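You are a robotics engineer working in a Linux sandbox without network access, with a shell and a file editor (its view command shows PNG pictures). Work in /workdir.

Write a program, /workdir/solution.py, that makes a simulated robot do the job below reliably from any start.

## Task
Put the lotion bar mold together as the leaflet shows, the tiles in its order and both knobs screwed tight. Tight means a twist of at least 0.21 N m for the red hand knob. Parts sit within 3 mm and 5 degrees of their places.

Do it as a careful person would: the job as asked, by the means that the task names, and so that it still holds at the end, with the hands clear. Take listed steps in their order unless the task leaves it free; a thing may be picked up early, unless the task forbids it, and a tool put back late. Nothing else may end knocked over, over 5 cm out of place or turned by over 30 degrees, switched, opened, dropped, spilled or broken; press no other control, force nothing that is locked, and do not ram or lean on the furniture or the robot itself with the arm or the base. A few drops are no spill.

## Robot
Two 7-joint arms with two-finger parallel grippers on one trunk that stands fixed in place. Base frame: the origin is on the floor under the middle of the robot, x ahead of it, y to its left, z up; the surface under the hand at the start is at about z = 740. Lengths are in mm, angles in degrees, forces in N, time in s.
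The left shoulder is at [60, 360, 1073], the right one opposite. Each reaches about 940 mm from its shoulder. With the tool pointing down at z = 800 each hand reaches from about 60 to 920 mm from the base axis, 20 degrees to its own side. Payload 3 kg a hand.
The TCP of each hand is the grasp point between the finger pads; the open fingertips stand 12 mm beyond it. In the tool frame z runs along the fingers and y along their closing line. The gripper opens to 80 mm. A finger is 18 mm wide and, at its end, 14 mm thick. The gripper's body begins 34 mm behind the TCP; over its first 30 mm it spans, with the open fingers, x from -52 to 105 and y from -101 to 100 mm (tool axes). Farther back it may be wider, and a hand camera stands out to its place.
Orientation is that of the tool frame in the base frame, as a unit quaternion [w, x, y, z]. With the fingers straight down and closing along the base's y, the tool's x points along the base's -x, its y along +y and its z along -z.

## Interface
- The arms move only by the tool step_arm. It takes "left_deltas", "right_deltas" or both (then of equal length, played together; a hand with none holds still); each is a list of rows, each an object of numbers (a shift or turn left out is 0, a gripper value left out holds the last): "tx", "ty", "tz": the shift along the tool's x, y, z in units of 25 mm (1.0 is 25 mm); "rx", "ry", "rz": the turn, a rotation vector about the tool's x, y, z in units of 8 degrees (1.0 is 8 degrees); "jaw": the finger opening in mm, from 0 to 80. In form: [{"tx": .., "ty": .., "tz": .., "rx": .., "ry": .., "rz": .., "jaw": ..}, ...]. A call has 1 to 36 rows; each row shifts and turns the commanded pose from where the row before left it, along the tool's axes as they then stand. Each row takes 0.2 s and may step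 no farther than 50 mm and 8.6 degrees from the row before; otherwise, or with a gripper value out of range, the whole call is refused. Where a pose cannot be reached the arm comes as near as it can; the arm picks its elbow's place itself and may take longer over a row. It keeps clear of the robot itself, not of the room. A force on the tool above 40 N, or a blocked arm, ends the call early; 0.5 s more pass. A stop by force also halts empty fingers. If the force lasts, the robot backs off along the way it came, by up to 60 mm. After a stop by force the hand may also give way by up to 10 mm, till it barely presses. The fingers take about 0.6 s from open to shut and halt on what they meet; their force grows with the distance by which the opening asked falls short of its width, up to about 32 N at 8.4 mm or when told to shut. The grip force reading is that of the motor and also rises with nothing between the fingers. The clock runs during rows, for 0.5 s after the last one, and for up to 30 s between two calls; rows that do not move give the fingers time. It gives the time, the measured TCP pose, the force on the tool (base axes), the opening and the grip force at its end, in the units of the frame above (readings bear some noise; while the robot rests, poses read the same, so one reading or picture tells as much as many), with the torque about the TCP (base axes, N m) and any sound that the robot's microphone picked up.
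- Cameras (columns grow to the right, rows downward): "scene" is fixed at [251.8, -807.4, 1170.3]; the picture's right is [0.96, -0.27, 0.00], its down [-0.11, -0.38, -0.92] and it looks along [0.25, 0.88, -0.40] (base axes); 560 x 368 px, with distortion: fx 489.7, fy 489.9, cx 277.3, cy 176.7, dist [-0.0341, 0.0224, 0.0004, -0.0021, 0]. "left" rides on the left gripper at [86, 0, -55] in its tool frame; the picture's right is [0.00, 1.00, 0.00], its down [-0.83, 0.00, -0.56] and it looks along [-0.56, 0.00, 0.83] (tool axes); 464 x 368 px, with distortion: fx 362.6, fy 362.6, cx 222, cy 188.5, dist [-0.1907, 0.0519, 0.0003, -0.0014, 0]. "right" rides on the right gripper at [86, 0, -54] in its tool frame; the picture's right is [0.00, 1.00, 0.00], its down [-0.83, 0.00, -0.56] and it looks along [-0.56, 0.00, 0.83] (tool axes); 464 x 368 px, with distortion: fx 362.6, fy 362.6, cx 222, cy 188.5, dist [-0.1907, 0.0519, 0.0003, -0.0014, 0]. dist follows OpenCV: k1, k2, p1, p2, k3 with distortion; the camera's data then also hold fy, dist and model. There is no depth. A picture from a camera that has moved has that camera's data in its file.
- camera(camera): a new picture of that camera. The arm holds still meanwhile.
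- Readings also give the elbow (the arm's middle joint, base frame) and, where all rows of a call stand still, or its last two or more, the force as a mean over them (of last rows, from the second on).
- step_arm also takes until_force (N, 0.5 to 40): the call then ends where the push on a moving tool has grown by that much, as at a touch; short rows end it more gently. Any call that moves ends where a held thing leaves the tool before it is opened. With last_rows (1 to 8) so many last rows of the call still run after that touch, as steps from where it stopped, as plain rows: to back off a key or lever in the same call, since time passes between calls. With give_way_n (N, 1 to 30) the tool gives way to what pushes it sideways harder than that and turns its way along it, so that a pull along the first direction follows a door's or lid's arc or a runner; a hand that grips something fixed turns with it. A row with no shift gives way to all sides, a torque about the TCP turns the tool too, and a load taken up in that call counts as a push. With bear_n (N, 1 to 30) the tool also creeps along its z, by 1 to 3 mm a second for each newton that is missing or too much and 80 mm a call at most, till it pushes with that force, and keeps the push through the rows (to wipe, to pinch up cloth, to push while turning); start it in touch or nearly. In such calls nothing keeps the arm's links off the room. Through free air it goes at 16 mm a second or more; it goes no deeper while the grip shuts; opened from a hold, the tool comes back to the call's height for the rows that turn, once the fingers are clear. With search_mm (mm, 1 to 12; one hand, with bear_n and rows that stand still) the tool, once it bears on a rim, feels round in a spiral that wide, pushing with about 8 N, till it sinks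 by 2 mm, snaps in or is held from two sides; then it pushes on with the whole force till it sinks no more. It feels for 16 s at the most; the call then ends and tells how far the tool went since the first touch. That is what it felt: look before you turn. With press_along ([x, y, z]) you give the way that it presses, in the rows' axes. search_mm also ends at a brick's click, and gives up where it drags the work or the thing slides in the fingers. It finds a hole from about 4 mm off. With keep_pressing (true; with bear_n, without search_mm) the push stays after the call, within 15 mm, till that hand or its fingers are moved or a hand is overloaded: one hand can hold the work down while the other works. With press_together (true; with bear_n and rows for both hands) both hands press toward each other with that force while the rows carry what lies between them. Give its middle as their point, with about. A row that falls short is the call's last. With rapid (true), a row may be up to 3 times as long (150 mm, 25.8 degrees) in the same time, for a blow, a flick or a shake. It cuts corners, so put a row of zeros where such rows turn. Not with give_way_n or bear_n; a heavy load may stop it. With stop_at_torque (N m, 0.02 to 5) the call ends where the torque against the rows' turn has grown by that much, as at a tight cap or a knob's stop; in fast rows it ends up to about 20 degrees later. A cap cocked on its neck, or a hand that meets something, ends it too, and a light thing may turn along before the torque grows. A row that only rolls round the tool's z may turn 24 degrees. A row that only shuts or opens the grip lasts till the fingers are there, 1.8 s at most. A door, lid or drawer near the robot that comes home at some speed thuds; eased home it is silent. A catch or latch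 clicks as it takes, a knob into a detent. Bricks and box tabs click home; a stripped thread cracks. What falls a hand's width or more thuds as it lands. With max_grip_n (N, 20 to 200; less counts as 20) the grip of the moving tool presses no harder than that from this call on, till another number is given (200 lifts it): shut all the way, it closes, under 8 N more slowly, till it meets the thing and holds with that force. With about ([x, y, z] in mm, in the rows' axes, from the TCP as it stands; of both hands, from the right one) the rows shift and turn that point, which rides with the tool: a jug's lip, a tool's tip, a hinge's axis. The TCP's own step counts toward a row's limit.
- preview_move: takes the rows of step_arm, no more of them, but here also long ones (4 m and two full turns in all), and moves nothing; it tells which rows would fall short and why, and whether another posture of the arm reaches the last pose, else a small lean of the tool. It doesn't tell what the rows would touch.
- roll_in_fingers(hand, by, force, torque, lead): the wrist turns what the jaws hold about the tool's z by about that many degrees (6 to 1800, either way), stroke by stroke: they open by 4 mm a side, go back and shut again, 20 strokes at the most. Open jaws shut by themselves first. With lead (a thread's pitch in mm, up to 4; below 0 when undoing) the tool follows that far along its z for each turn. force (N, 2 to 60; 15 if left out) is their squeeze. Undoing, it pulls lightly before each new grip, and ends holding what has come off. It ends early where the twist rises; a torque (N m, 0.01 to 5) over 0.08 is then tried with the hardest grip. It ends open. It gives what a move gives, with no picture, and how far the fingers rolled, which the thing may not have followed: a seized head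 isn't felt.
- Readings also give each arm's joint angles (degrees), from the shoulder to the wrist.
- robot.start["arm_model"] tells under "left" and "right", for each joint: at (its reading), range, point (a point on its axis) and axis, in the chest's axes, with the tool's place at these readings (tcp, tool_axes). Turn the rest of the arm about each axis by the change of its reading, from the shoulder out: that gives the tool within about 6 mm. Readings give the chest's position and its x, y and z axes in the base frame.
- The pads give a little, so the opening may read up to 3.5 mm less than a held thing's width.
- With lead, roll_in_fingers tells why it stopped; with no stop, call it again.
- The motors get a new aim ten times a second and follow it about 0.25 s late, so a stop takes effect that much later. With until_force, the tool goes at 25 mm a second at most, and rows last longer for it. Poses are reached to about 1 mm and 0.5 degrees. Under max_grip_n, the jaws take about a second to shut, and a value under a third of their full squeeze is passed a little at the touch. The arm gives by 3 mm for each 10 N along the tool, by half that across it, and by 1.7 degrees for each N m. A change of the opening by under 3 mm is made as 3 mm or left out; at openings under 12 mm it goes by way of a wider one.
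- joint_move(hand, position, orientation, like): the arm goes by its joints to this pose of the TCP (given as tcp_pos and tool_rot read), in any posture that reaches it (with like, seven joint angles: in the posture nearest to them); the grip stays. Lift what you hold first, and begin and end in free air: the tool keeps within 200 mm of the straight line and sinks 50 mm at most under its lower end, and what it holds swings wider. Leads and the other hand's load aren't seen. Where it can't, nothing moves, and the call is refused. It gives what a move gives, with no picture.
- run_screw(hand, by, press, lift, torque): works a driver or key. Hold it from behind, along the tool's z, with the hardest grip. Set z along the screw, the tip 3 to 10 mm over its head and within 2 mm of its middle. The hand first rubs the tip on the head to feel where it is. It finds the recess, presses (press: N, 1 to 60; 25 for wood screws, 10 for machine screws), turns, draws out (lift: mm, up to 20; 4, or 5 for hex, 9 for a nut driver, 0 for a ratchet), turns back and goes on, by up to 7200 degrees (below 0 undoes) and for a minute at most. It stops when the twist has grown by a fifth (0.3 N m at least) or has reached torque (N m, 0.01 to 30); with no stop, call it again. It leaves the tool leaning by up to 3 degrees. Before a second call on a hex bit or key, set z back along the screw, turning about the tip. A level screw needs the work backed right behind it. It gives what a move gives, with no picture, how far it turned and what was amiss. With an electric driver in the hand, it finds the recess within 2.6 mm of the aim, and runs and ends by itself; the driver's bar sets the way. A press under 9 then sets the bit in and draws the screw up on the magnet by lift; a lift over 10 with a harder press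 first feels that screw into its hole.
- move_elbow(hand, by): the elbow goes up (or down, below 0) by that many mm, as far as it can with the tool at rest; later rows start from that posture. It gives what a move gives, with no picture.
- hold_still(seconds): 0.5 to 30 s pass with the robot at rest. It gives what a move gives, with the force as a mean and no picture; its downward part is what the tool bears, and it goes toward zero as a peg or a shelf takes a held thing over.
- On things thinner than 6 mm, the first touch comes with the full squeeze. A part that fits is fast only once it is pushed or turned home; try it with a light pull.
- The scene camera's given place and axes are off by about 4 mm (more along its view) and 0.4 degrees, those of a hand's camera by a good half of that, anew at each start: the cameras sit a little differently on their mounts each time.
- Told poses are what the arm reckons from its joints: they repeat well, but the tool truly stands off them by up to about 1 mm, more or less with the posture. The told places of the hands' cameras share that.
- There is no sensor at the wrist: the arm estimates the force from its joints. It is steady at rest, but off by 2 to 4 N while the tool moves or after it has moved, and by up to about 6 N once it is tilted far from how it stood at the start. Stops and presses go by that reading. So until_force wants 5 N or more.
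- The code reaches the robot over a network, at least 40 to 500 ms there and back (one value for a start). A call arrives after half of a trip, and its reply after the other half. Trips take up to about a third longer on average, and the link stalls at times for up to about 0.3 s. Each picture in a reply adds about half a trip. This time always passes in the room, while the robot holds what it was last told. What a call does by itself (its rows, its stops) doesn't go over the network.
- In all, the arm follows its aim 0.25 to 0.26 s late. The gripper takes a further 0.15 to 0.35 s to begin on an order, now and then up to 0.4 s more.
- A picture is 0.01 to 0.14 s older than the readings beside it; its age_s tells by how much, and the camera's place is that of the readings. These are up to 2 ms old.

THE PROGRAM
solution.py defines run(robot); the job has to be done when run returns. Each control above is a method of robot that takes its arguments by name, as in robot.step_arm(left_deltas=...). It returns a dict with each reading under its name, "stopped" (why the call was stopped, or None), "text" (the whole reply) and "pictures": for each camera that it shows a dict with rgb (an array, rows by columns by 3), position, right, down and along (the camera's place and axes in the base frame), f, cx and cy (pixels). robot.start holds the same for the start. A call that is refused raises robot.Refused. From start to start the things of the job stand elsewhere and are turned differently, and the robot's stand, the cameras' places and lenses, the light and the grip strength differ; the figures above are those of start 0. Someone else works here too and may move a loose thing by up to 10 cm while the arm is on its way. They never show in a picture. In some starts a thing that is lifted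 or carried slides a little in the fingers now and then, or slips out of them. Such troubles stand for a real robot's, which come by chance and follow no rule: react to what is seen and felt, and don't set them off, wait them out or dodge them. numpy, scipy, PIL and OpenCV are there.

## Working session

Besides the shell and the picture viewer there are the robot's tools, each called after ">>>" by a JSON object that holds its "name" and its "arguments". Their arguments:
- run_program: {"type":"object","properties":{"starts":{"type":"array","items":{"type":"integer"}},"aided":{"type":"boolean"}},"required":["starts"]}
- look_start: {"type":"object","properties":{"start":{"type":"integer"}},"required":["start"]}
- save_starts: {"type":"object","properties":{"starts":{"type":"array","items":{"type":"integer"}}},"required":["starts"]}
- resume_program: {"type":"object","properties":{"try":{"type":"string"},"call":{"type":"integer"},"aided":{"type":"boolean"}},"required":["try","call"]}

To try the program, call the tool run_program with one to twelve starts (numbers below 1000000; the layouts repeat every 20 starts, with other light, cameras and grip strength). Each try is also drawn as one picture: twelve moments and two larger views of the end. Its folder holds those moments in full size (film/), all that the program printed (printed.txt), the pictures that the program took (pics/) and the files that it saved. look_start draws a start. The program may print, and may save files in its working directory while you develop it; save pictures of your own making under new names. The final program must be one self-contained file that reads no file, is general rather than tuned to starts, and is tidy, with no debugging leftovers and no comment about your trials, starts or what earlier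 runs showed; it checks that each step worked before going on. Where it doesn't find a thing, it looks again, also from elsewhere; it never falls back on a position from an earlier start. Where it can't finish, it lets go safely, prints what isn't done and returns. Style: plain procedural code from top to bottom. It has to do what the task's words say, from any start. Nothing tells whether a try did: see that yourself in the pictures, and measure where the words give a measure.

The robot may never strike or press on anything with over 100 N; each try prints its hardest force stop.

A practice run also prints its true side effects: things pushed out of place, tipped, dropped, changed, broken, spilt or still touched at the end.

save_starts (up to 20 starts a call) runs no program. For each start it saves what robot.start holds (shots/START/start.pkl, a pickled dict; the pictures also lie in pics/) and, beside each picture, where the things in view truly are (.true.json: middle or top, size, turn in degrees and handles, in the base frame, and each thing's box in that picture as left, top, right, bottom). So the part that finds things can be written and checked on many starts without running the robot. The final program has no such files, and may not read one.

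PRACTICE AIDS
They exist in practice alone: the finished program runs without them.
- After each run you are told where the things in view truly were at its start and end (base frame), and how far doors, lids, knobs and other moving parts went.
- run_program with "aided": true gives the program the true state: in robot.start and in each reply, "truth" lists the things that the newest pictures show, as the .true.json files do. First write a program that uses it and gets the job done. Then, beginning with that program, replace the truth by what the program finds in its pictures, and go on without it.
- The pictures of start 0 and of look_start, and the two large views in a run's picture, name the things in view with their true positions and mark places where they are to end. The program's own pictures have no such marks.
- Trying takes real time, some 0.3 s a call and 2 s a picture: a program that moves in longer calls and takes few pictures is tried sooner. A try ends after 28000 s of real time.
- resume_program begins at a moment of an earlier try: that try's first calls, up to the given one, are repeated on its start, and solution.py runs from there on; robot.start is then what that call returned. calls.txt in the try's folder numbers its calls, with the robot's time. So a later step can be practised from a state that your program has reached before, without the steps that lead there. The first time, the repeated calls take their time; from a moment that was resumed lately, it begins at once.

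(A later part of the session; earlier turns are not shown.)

```bash
cd /workdir && cat src/i_job.py; cat dev_log.py
```

```text
# ---------------------------------------------------------------- the job

PRESS_AT = {"tile": [(0, 0, TILE_THICK)], "wall": [(x, 0, WALL_HEIGHT) for x in (-80, 80)],
            "end": [(x, 0, PLATE_HEIGHT) for x in (-16, 16)], "divider": [(x, 0, PLATE_HEIGHT) for x in (-16, 16)],
            "frame": [(x, 0, FRAME_THICK) for x in (-110, 110)]}
# a part that stays less than this over its seat is well started in it
STARTED = {"tile": 4, "wall": 4.5, "end": 16, "divider": 16, "frame": 10, "knob": 10}
KNOB_SEATS = [shift(u, 0, MOLD_TOP + FRAME_THICK) for u in (STUD_AT, -STUD_AT)]
THREAD = 1.25


def let_go(arm, width, back=35):
    """Opens the fingers a little and draws them back off the part."""
    move(arm, jaw=min(max(width + RELEASE_GAP, arm["opening"]), OPEN), rest=2)
    arm["load"] = None
    move(arm, arm["aim"] @ shift(z=-back), pace=12)


def holding(arm, width):
    return width - min(4, width / 2) < arm["opening"] < width + 5


def pick(job, plan):
    """Grips and lifts the part. Tells how it went: "held", "again" or "lost"."""
    arm, part, grip, width = plan["arm"], plan["part"], plan["grip"], plan["width"]
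    planned = part["pose"]
    if not travel(job, arm, raised(shift(z=70) @ planned @ grip, HOVER), jaw=OPEN):
        part["trouble"][arm["hand"]] += 10
        return "again"
    views = [look(arm)]
    if not remeasure(job, views, part, 5):
        return "lost"
    if length(difference(part["pose"], planned)) > 8:
        return "again"
    closing = (part["pose"] @ grip)[:3, 1]
    above = shift(*(22 * ((0, 0, 1) - closing[2] * closing)))
    move(arm, jaw=min(width + PICK_GAP, OPEN), rest=0)
    move(arm, above @ part["pose"] @ grip, pace=15, rest=2)
    if not remeasure(job, views + [look(arm)], part, 1.5):
        return "lost"
    move(arm, part["pose"] @ grip, pace=5, until_force=10)
    if length(difference(arm["pose"], part["pose"] @ grip)[:3]) > 3:
        part["trouble"][arm["hand"]] += 2
        move(arm, above @ arm["aim"], pace=10)
        return "lost"
    miss = inverse(part["pose"] @ grip) @ arm["pose"]
    arm["load"], arm["held"] = part, inverse(grip @ shift(miss[0, 3], 0, miss[2, 3]) @ turn(y=rotation_vector(miss)[1]))
    stand = vacant_stand(job, part)
    if stand and length(difference(stand["pose"], part["pose"])[:3]) < 6:
        stand["pose"] = flat_pose(*part["pose"][:3, 3], heading(part["pose"]))
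    move(arm, jaw=0, rest=2)
    if not holding(arm, width):
        let_go(arm, max(width, arm["opening"]))
        return "lost"
    for giver in job["arms"]:
        if giver is not arm and giver["load"]:
            let_go(giver, giver["opening"] + 6, back=80)
    move(arm, shift(z=25) @ arm["aim"], pace=8)
    return "held"


def set_down(job, arm, width, tilt=0.0):
    """Sets the load down: in a stand if it is held so that it can go there, else on a free spot of the board."""
    part = arm["load"]
    stand = vacant_stand(job, part) if lean(arm["held"]) > 140 else None
    if stand:
        goal = min((stand["pose"] @ turn(z=flip) @ inverse(arm["held"]) for flip in (0, 180)),
                   key=lambda tool: effort(arm["hand"], tool))
    else:
        goal = free_spot(job, arm, tilt)
    level = stand["pose"][2, 3] if stand else BOARD_TOP
    travel(job, arm, shift(z=20) @ goal)
    if holding(arm, width):
        measure_load(arm, [look(arm)])
        move(arm, shift(z=level - 1 - bottom(part["kind"], goal @ arm["held"])) @ goal, pace=4, until_force=7)
    part["pose"] = arm["pose"] @ arm["held"]
    let_go(arm, width + 6)


def line_up(job, arm, seat, width):
    """Brings the load over its seat. Gives the tool's pose with the load seated, or None."""
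    entry, goal = ENTRY[arm["load"]["kind"]], job["base"]["pose"] @ seat @ inverse(arm["held"])
    if not travel(job, arm, shift(z=entry + 35) @ goal):
        return None
    views = [look(arm)]
    for _ in range(3):
        move(arm, shift(z=entry + 11) @ goal, pace=6, until_force=15)
        views.append(look(arm))
        mold = mold_in_view(job, views[-1:]) if holding(arm, width) and measure_load(arm, views[-2:]) else None
        if mold is None:
            return None
        goal = mold @ seat @ inverse(arm["held"])
        error = difference(goal, views[-1]["tool"])
        if length(error[:2]) < 2.5 and length(error[3:]) < 2:
            break
    return goal


def bear_down(arm, **options):
    rows = {arm["hand"] + "_deltas": [{} for _ in range(8)]}
    take_reading(arm, arm["robot"].step_arm(**rows, bear_n=10, press_along=(-arm["pose"][2, :3]).tolist(), **options))
    arm["aim"] = arm["pose"]


def push_home(arm, goal, kind):
    """Lowers the load into its seat; if it sticks, presses, and then feels round. Gives how far short it stays."""
    move(arm, shift(z=ENTRY[kind] + 3) @ goal, pace=5)
    move(arm, shift(z=-2) @ goal, pace=3, until_force=8, rest=0)
    for limit, options in ((1.5, {}), (3, {"search_mm": 3})):
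        if arm["pose"][2, 3] - goal[2, 3] > limit + 8 * (kind == "knob"):
            bear_down(arm, **options)
    return arm["pose"][2, 3] - goal[2, 3]


def sits(part, seat, off):
    """Tells whether a part is in its seat, and notes it; a knob need only be on its stud."""
    if off is None or lean(off) > 3.5:
        return False
    if part["kind"] == "knob":
        there, place = length(off[:2, 3]) < 3 and off[2, 3] < 9, flat_pose(0, 0, off[2, 3], heading(off))
    else:
        errors = apply(off, PRESS_AT[part["kind"]]) - PRESS_AT[part["kind"]]
        there = length(errors.mean(0)[:2]) < 2.4 and -4 < errors[:, 2].max() < 2 and abs(heading(off)) < 3.5
        place = shift(*off[:2, 3])
    if there:
        part["seat"] = seat @ place
    return there


def press_down(job, part):
    """Presses with the shut fingers on the higher end of a part that sticks in its seat."""
    spot = max(apply(part["pose"], PRESS_AT[part["kind"]]), key=lambda point: point[2])
    others = obstacles(job["things"], part)
    tools = [tool_pose(*spot + (0, 0, FINGERTIP), heading(part["pose"]) + yaw) for yaw in range(0, 360, 90)]
    arm, tool = min(itertools.product(job["arms"], tools),
                    key=lambda pair: effort(pair[0]["hand"], pair[1]) + crowding(pair[1], 0, others))
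    if travel(job, arm, raised(shift(z=20) @ tool, HOVER), jaw=0):
        move(arm, shift(z=6) @ tool, pace=10)
        move(arm, shift(z=-ENTRY[part["kind"]] - 5) @ tool, pace=3, until_force=20, rest=0)
        move(arm, shift(z=30) @ tool, pace=12)


def see_home(job, part, seat):
    """Looks at a part from two sides, and presses it down if it sticks. Tells "seated", "again" or "lost"."""
    middle = apply(job["base"]["pose"] @ seat, np.mean(PRESS_AT.get(part["kind"], [MIDDLE["knob"]]), axis=0))
    for presses_left in (2, 1, 0):
        off = misfit(job, look_around(job, middle, 260 if part["kind"] in ("wall", "frame") else 200), part, seat)
        if off is None:
            return "lost"
        if sits(part, seat, off):
            return "seated"
        if length(off[:2, 3]) > 3 or off[2, 3] > STARTED[part["kind"]] or part["kind"] == "knob" or not presses_left:
            return "again"
        press_down(job, part)


def insert(job, plan):
    """Puts the load into its seat. Tells "seated", "again" or "lost"."""
    arm, part, seat, width = plan["arm"], plan["part"], plan["seat"], plan["width"]
    for _ in range(3):
        goal = line_up(job, arm, seat, width) if holding(arm, width) else None
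        if not holding(arm, width):
            part["pose"], arm["load"] = arm["pose"] @ arm["held"], None
            return "lost"
        if goal is None:
            break
        if push_home(arm, goal, part["kind"]) < STARTED[part["kind"]]:
            let_go(arm, width)
            return see_home(job, part, seat)
        move(arm, shift(z=ENTRY[part["kind"]] + 11) @ goal, pace=6)
    part["trouble"][arm["hand"]] += 2
    set_down(job, arm, width)
    measure_mold(job)
    return "lost"


def hand_over(job, plan):
    """Holds a plate upright in the air, and has the other hand take and insert it. Tells how it went, as insert does."""
    giver, part, then = plan["arm"], plan["part"], plan["then"]
    swing(giver, plan["shown"])
    for _ in range(3):
        if not holding(giver, plan["width"]) or length(difference(giver["pose"], plan["shown"])) > 10:
            break
        part["pose"] = giver["pose"] @ giver["held"]
        swing(then["arm"], shift(z=120) @ part["pose"] @ then["grip"])
        if pick(job, then) == "held":
            return insert(job, then)
    park(job, then["arm"])
    swing(giver, tool_pose(*HAND_OVER))
    set_down(job, giver, plan["width"])
    return "lost"


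def choose(job, parts, seat):
    """The best plan for any of the parts: straight to the seat, else by way of a free spot or of the other hand."""
    best = None
    for part in parts:
        best = seat_plan(job, part, seat, best["cost"] if best else 25) or best
    if parts[0]["kind"] in MIDDLE and (best is None or best["cost"] > 9):
        plans = filter(None, [best] + [regrip_plan(job, part) for part in parts])
        best = min(plans, key=lambda plan: plan["cost"] + 6 * (plan["seat"] is None), default=None)
    if parts[0]["kind"] in PLATES and best is None:
        plans = filter(None, [hand_over_plan(job, part, seat) for part in parts if lean(part["pose"]) > 45])
        best = min(plans, key=lambda plan: plan["cost"], default=None)
    return best


def search_for(job, part):
    """Looks for a tile or knob where it was last; failing that, and for any other part, all over the table."""
    if part["kind"] in MIDDLE:
        part["pose"] = shift(z=BOARD_TOP - bottom(part["kind"], part["pose"])) @ part["pose"]
    if part["kind"] not in MIDDLE or not inspect(job, part):
        find_loose(job, overview(job))


def mount(job, kind, colour, seat):
    """Gets a part of this kind into the seat, first of all one that sticks there. Tells whether it did."""
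    for _ in range(8):
        parts = loose(job, kind, colour)
        if not parts or not all(part["inspected"] or inspect(job, part) for part in parts):
            find_loose(job, overview(job))
            continue
        stuck = [part for part in parts if length(difference(part["pose"], job["base"]["pose"] @ seat)[:2]) < 12]
        plan = choose(job, stuck or parts, seat)
        if plan is None:
            break
        outcome = pick(job, plan)
        if outcome == "held" and "then" in plan:
            outcome = hand_over(job, plan)
        elif outcome == "held" and plan["seat"] is None:
            set_down(job, plan["arm"], plan["width"], plan["tilt"])
        elif outcome == "held":
            outcome = insert(job, plan)
        if outcome == "seated":
            return True
        if outcome != "again":
            search_for(job, plan["part"])
    return False


def knob_on(job, seat):
    knobs = [thing for thing in seated(job) if thing["kind"] == "knob"]
    return next((knob for knob in knobs if length(difference(knob["seat"], seat)[:2]) < 10), None)


def knob_stays(job, arm, knob, seat):
    """Measures a knob on its stud anew; if it has come off, looks for it."""
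    if sits(knob, seat, misfit(job, [look(arm)], knob, seat)) or see_home(job, knob, seat) == "seated":
        return True
    knob["seat"] = None
    search_for(job, knob)
    return False


def turn_knob(job, knob, seat):
    """Screws a knob on by some turns with the hardest grip. Tells whether it is down and turns no further."""
    tools = [tool_pose(*apply(knob["pose"], (0, 0, 16)), yaw) for yaw in range(0, 360, 15)]
    arm, tool = min(itertools.product(job["arms"], tools), key=lambda pair: effort(pair[0]["hand"], pair[1]))
    travel(job, arm, shift(z=35) @ tool, jaw=48)
    if not knob_stays(job, arm, knob, seat):
        return False
    before = inverse(seat) @ knob["seat"]
    tool[:3, 3] = apply(knob["pose"], (0, 0, 16))
    if not (travel(job, arm, shift(z=35) @ tool, jaw=48) and move(arm, tool, pace=6, until_force=10)):
        move(arm, shift(z=35) @ tool, pace=12)
        return False
    angle = 210.0 + 60 * int(np.clip((before[2, 3] - 1.5) * 6 / THREAD, 0, 11))
    reply = arm["robot"].roll_in_fingers(hand=arm["hand"], by=angle, lead=THREAD, force=60, torque=0.6)
    take_reading(arm, reply)
    arm["aim"] = arm["pose"]
    let_go(arm, 32)
    if not knob_stays(job, arm, knob, seat):
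        return False
    after = inverse(seat) @ knob["seat"]
    followed = abs(wrapped(heading(before) - heading(after), 60))
    slid = abs(wrapped(reply["fingers rolled"], 60)) > 20 and followed < 10
    return after[2, 3] < 3 and (slid or "twist" in (reply["stopped"] or ""))


def tighten(job):
    """Screws the knobs down by turns, since one alone would lever the frame up. Tells whether both are tight."""
    for _ in range(12):
        if not all(knob_on(job, seat) or mount(job, "knob", "red", seat) for seat in KNOB_SEATS):
            return False
        if all([turn_knob(job, knob_on(job, seat), seat) for seat in KNOB_SEATS]):
            return True
    return False


def steps(job):
    """The leaflet's steps: a name, the part's kind and colour, and its seat. Plates go to the farthest seat first."""
    plates = np.mean([thing["pose"][:3, 3] for thing in job["things"] if thing["kind"] == "divider stand"], axis=0)
    way = -np.sign(apply(inverse(job["base"]["pose"]), plates)[0])
    return ([(f"{colour} tile", "tile", colour, flat_pose(PITCH * (i - 2), 0, BASE_TOP, 90)) for i, colour in enumerate(job["order"])]
            + [("wall", "wall", "pale", shift(0, v, WALL_FOOT)) for v in (WALL_AT, -WALL_AT)]
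            + [("end", "end", "teal", flat_pose(way * u, 0, BASE_TOP, 90)) for u in (END_AT, -END_AT)]
            + [("divider", "divider", "pale", flat_pose(way * PITCH * u, 0, BASE_TOP, 90)) for u in (1.5, 0.5, -0.5, -1.5)]
            + [("clamp frame", "frame", "dark", shift(z=MOLD_TOP))] + [("knob", "knob", "red", seat) for seat in KNOB_SEATS])


def prepare(robot):
    job = {"arms": [new_arm(robot, hand) for hand in SIDE], "things": [], "rounds": 0}
    views = overview(job)
    find_scene(job, views)
    measure_mold(job)
    find_loose(job, views)
    return job


def run(robot):
    job = prepare(robot)
    try:
        for name, kind, colour, seat in steps(job)[len(seated(job)) - 1:]:
            if not mount(job, kind, colour, seat):
                raise RuntimeError("gave up")
        name = "tightening"
        if not tighten(job):
            raise RuntimeError("gave up")
    except RuntimeError as error:
        print("Not done:", name, error)
        arm = min(job["arms"], key=lambda arm: arm["pose"][2, 3])
        move(arm, raised(arm["aim"], 950)); look(arm); arm["load"] = None
        travel(job, arm, tool_pose(560, 100, 1080, 0, 20)); look(arm)
    for arm in job["arms"]:
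        park(job, arm)
# ---- development hooks
import pickle as _pk, time as _time, base64 as _b64, zlib as _zl
np.set_printoptions(suppress=True, linewidth=220, precision=2)
_LOG = open("log.txt", "w")
_N = {"view": 0, "call": 0, "t": 0}
def log(*a):
    print(f"[{_N['call']} {_N['t']:.0f}s]", *a, file=_LOG, flush=True)
class _Spy:
    def __init__(self, robot): self._r = robot; self.start = robot.start; self.Refused = robot.Refused
    def __getattr__(self, name):
        f = getattr(self._r, name)
        def g(**k):
            _N["call"] += 1
            try: r = f(**k)
            except self._r.Refused as e:
                log("EVENT REFUSED", name, str(e)[:200].replace(" ", "_")); raise
            _N["t"] = r.get("time_s", _N["t"]); _N["last"] = r
            if name == "camera":
                _N["pic"] = r["pictures"]
                if "truth" in r: _N["truth"] = r["truth"]
            else:
                rest = " / ".join(l for l in r["text"].splitlines() if not l.startswith(("left_", "right_", "chest", "time_s", "stopped", "left joints", "right joints", "stops so far")))
                st = (r["stopped"] or "")
                if name not in ("step_arm", "joint_move") or rest or (st and "by as much as was asked" not in st):
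                    log("  REPLY", name, {a: b for a, b in k.items() if "deltas" not in a}, st[:300], "|", rest)
            return r
        return g
def _short(x):
    if isinstance(x, np.ndarray) and x.shape == (4, 4): return f"<{x[:3,3].round(1)} h{heading(x):.1f} l{lean(x):.1f}>"
    if isinstance(x, dict) and "hand" in x and "aim" in x: return x["hand"]
    if isinstance(x, dict) and "kind" in x: return f"{x['colour']} {x['kind']} {_short(x['pose'])}"
    if isinstance(x, dict) and "grip" in x: return f"PLAN {_short(x['part'])} {x['arm']['hand']} cost {x.get('cost', 0):.1f} grip {_short(x['grip'])} w{x['width']} tilt {x.get('tilt')} seat {_short(x['seat'])}"
    if isinstance(x, dict): return ""
    if isinstance(x, (list, tuple)): return "[" + " ".join(_short(y) for y in x[:6] if not isinstance(y, tuple)) + "]"
    if isinstance(x, float): return f"{x:.2f}"
    return str(x)
def _wrap(name, args=True):
    f = globals()[name]
    def g(*a, **k):
        t = _time.process_time(); r = f(*a, **k)
        log(name.upper(), *([_short(x) for x in a] if args else []), "->", _short(r), f"({_time.process_time() - t:.1f}s)")
        return r
    globals()[name] = g
for _n in ("choose", "pick", "insert", "sits", "push_home", "measure_mold", "inspect", "free_spot", "line_up", "misfit", "turn_knob", "search_for", "set_down", "see_home", "press_down", "hand_over"):
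    if _n in globals(): _wrap(_n, _n not in ("choose", "pick", "insert", "hand_over"))
_move, _look, _new_arm = move, look, new_arm
def new_arm(robot, hand): return _new_arm(_Spy(robot), hand)
def move(arm, *path, **k):
    goal = path[-1] if path else arm["aim"]
    ok = _move(arm, *path, **k)
    log(" move", arm["hand"][0], goal[:3, 3].round(1), "miss", difference(arm["pose"], goal), "F", arm["force"], "w", arm["opening"], "elb", np.round(_N["last"][arm["hand"] + "_elbow"]), "q", np.round(_N["last"][arm["hand"] + "_joint angles"]).astype(int), k, "" if ok else "NOT")
    return ok
def look(arm):
    v = _look(arm)
    v["n"] = _N["view"]; _N["view"] += 1
    _pk.dump({"picture": _N["pic"][arm["hand"]], "opening": arm["opening"], "mount": arm["mount"], "hand": arm["hand"], "truth": _N.get("truth"), "gain": arm.get("gain")}, open(f"v{v['n']:03d}.pkl", "wb"))
    log(" look", v["n"])
    return v
_swing = swing
def swing(arm, goal):
    _swing(arm, goal)
    log(" swing", arm["hand"][0], raised(goal, HIGH)[:3, 3].round(1), "miss", difference(arm["pose"], raised(goal, HIGH)), "q", np.round(arm["joints"]).astype(int))
_bear_down = bear_down
def bear_down(arm, **k):
    a = arm["pose"]; _bear_down(arm, **k); log("EVENT", ("search" if k else "bear") + "(" + ",".join(f"{x:.0f}" for x in difference(arm["pose"], a)[:3]) + ")")
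_measure_load = measure_load
def measure_load(arm, views):
    a = arm["held"]; r = _measure_load(arm, views); d = difference(arm["held"], a)
    if not r or length(d[:3]) > 2 or length(d[3:]) > 2: log("EVENT", f"slid({d[0]:.0f},{d[2]:.0f},{d[4]:.0f})" if r else "load-unseen")
    return r
_fit = fit
def _kind(form): return next((a for a, b in SHAPES.items() if b is form), "mold")
def fit(views, form, guess, others, search, freedom, pivot=np.eye(4), slack=0.01):
    k = dict(search=search, freedom=freedom, pivot=pivot, slack=slack)
    r = _fit(views, form, guess, others, **k)
    if all("n" in v for v in views):
        l = inverse(guess) @ r[0]
        log("   fit", _kind(form), [v["n"] for v in views], np.r_[l[:3, 3], rotation_vector(l)], round(r[1], 2))
        _pk.dump(([v["n"] for v in views], _kind(form), guess, r, [(_kind(f), p) for f, p in others], k), _FITLOG); _FITLOG.flush()
    return r
_FITLOG = open("fits.pkl", "wb")
_find_loose = find_loose
def find_loose(job, views):
    r = _find_loose(job, views)
    log("FOUND", "; ".join(f"{t['colour']} {t['kind']} {t['pose'][:3,3].round().astype(int)}" for t in job["things"] if t["colour"] and t["seat"] is None))
    return r
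_mount = mount
def mount(job, kind, colour, *a):
    state = dict(job, arms=[{k: v for k, v in arm.items() if k != "robot"} for arm in job["arms"]])
    _pk.dump((_N["call"], state), open(f"state{_N['call']:04d}.pkl", "wb"))
    log("MOUNT", kind, colour)
    return _mount(job, kind, colour, *a)
_tighten = tighten
def tighten(job):
    state = dict(job, arms=[{k: v for k, v in arm.items() if k != "robot"} for arm in job["arms"]])
    _pk.dump((_N["call"], state), open(f"state{_N['call']:04d}.pkl", "wb"))
    log("MOUNT tighten")
    return _tighten(job)
_prepare = prepare
def prepare(robot):
    if "_STATE" not in globals(): return _prepare(robot)
    _N["call"], job = _pk.loads(_zl.decompress(_b64.b64decode(_STATE)))
    for arm in job["arms"]: arm["robot"] = _Spy(robot); arm.setdefault("joints", [0, 0, 0, 0, 0, 0, SIDE[arm["hand"]] * arm.get("wrist", 0) - 45])
    for thing in job["things"]: thing.setdefault("home", thing["pose"])
    return job
```

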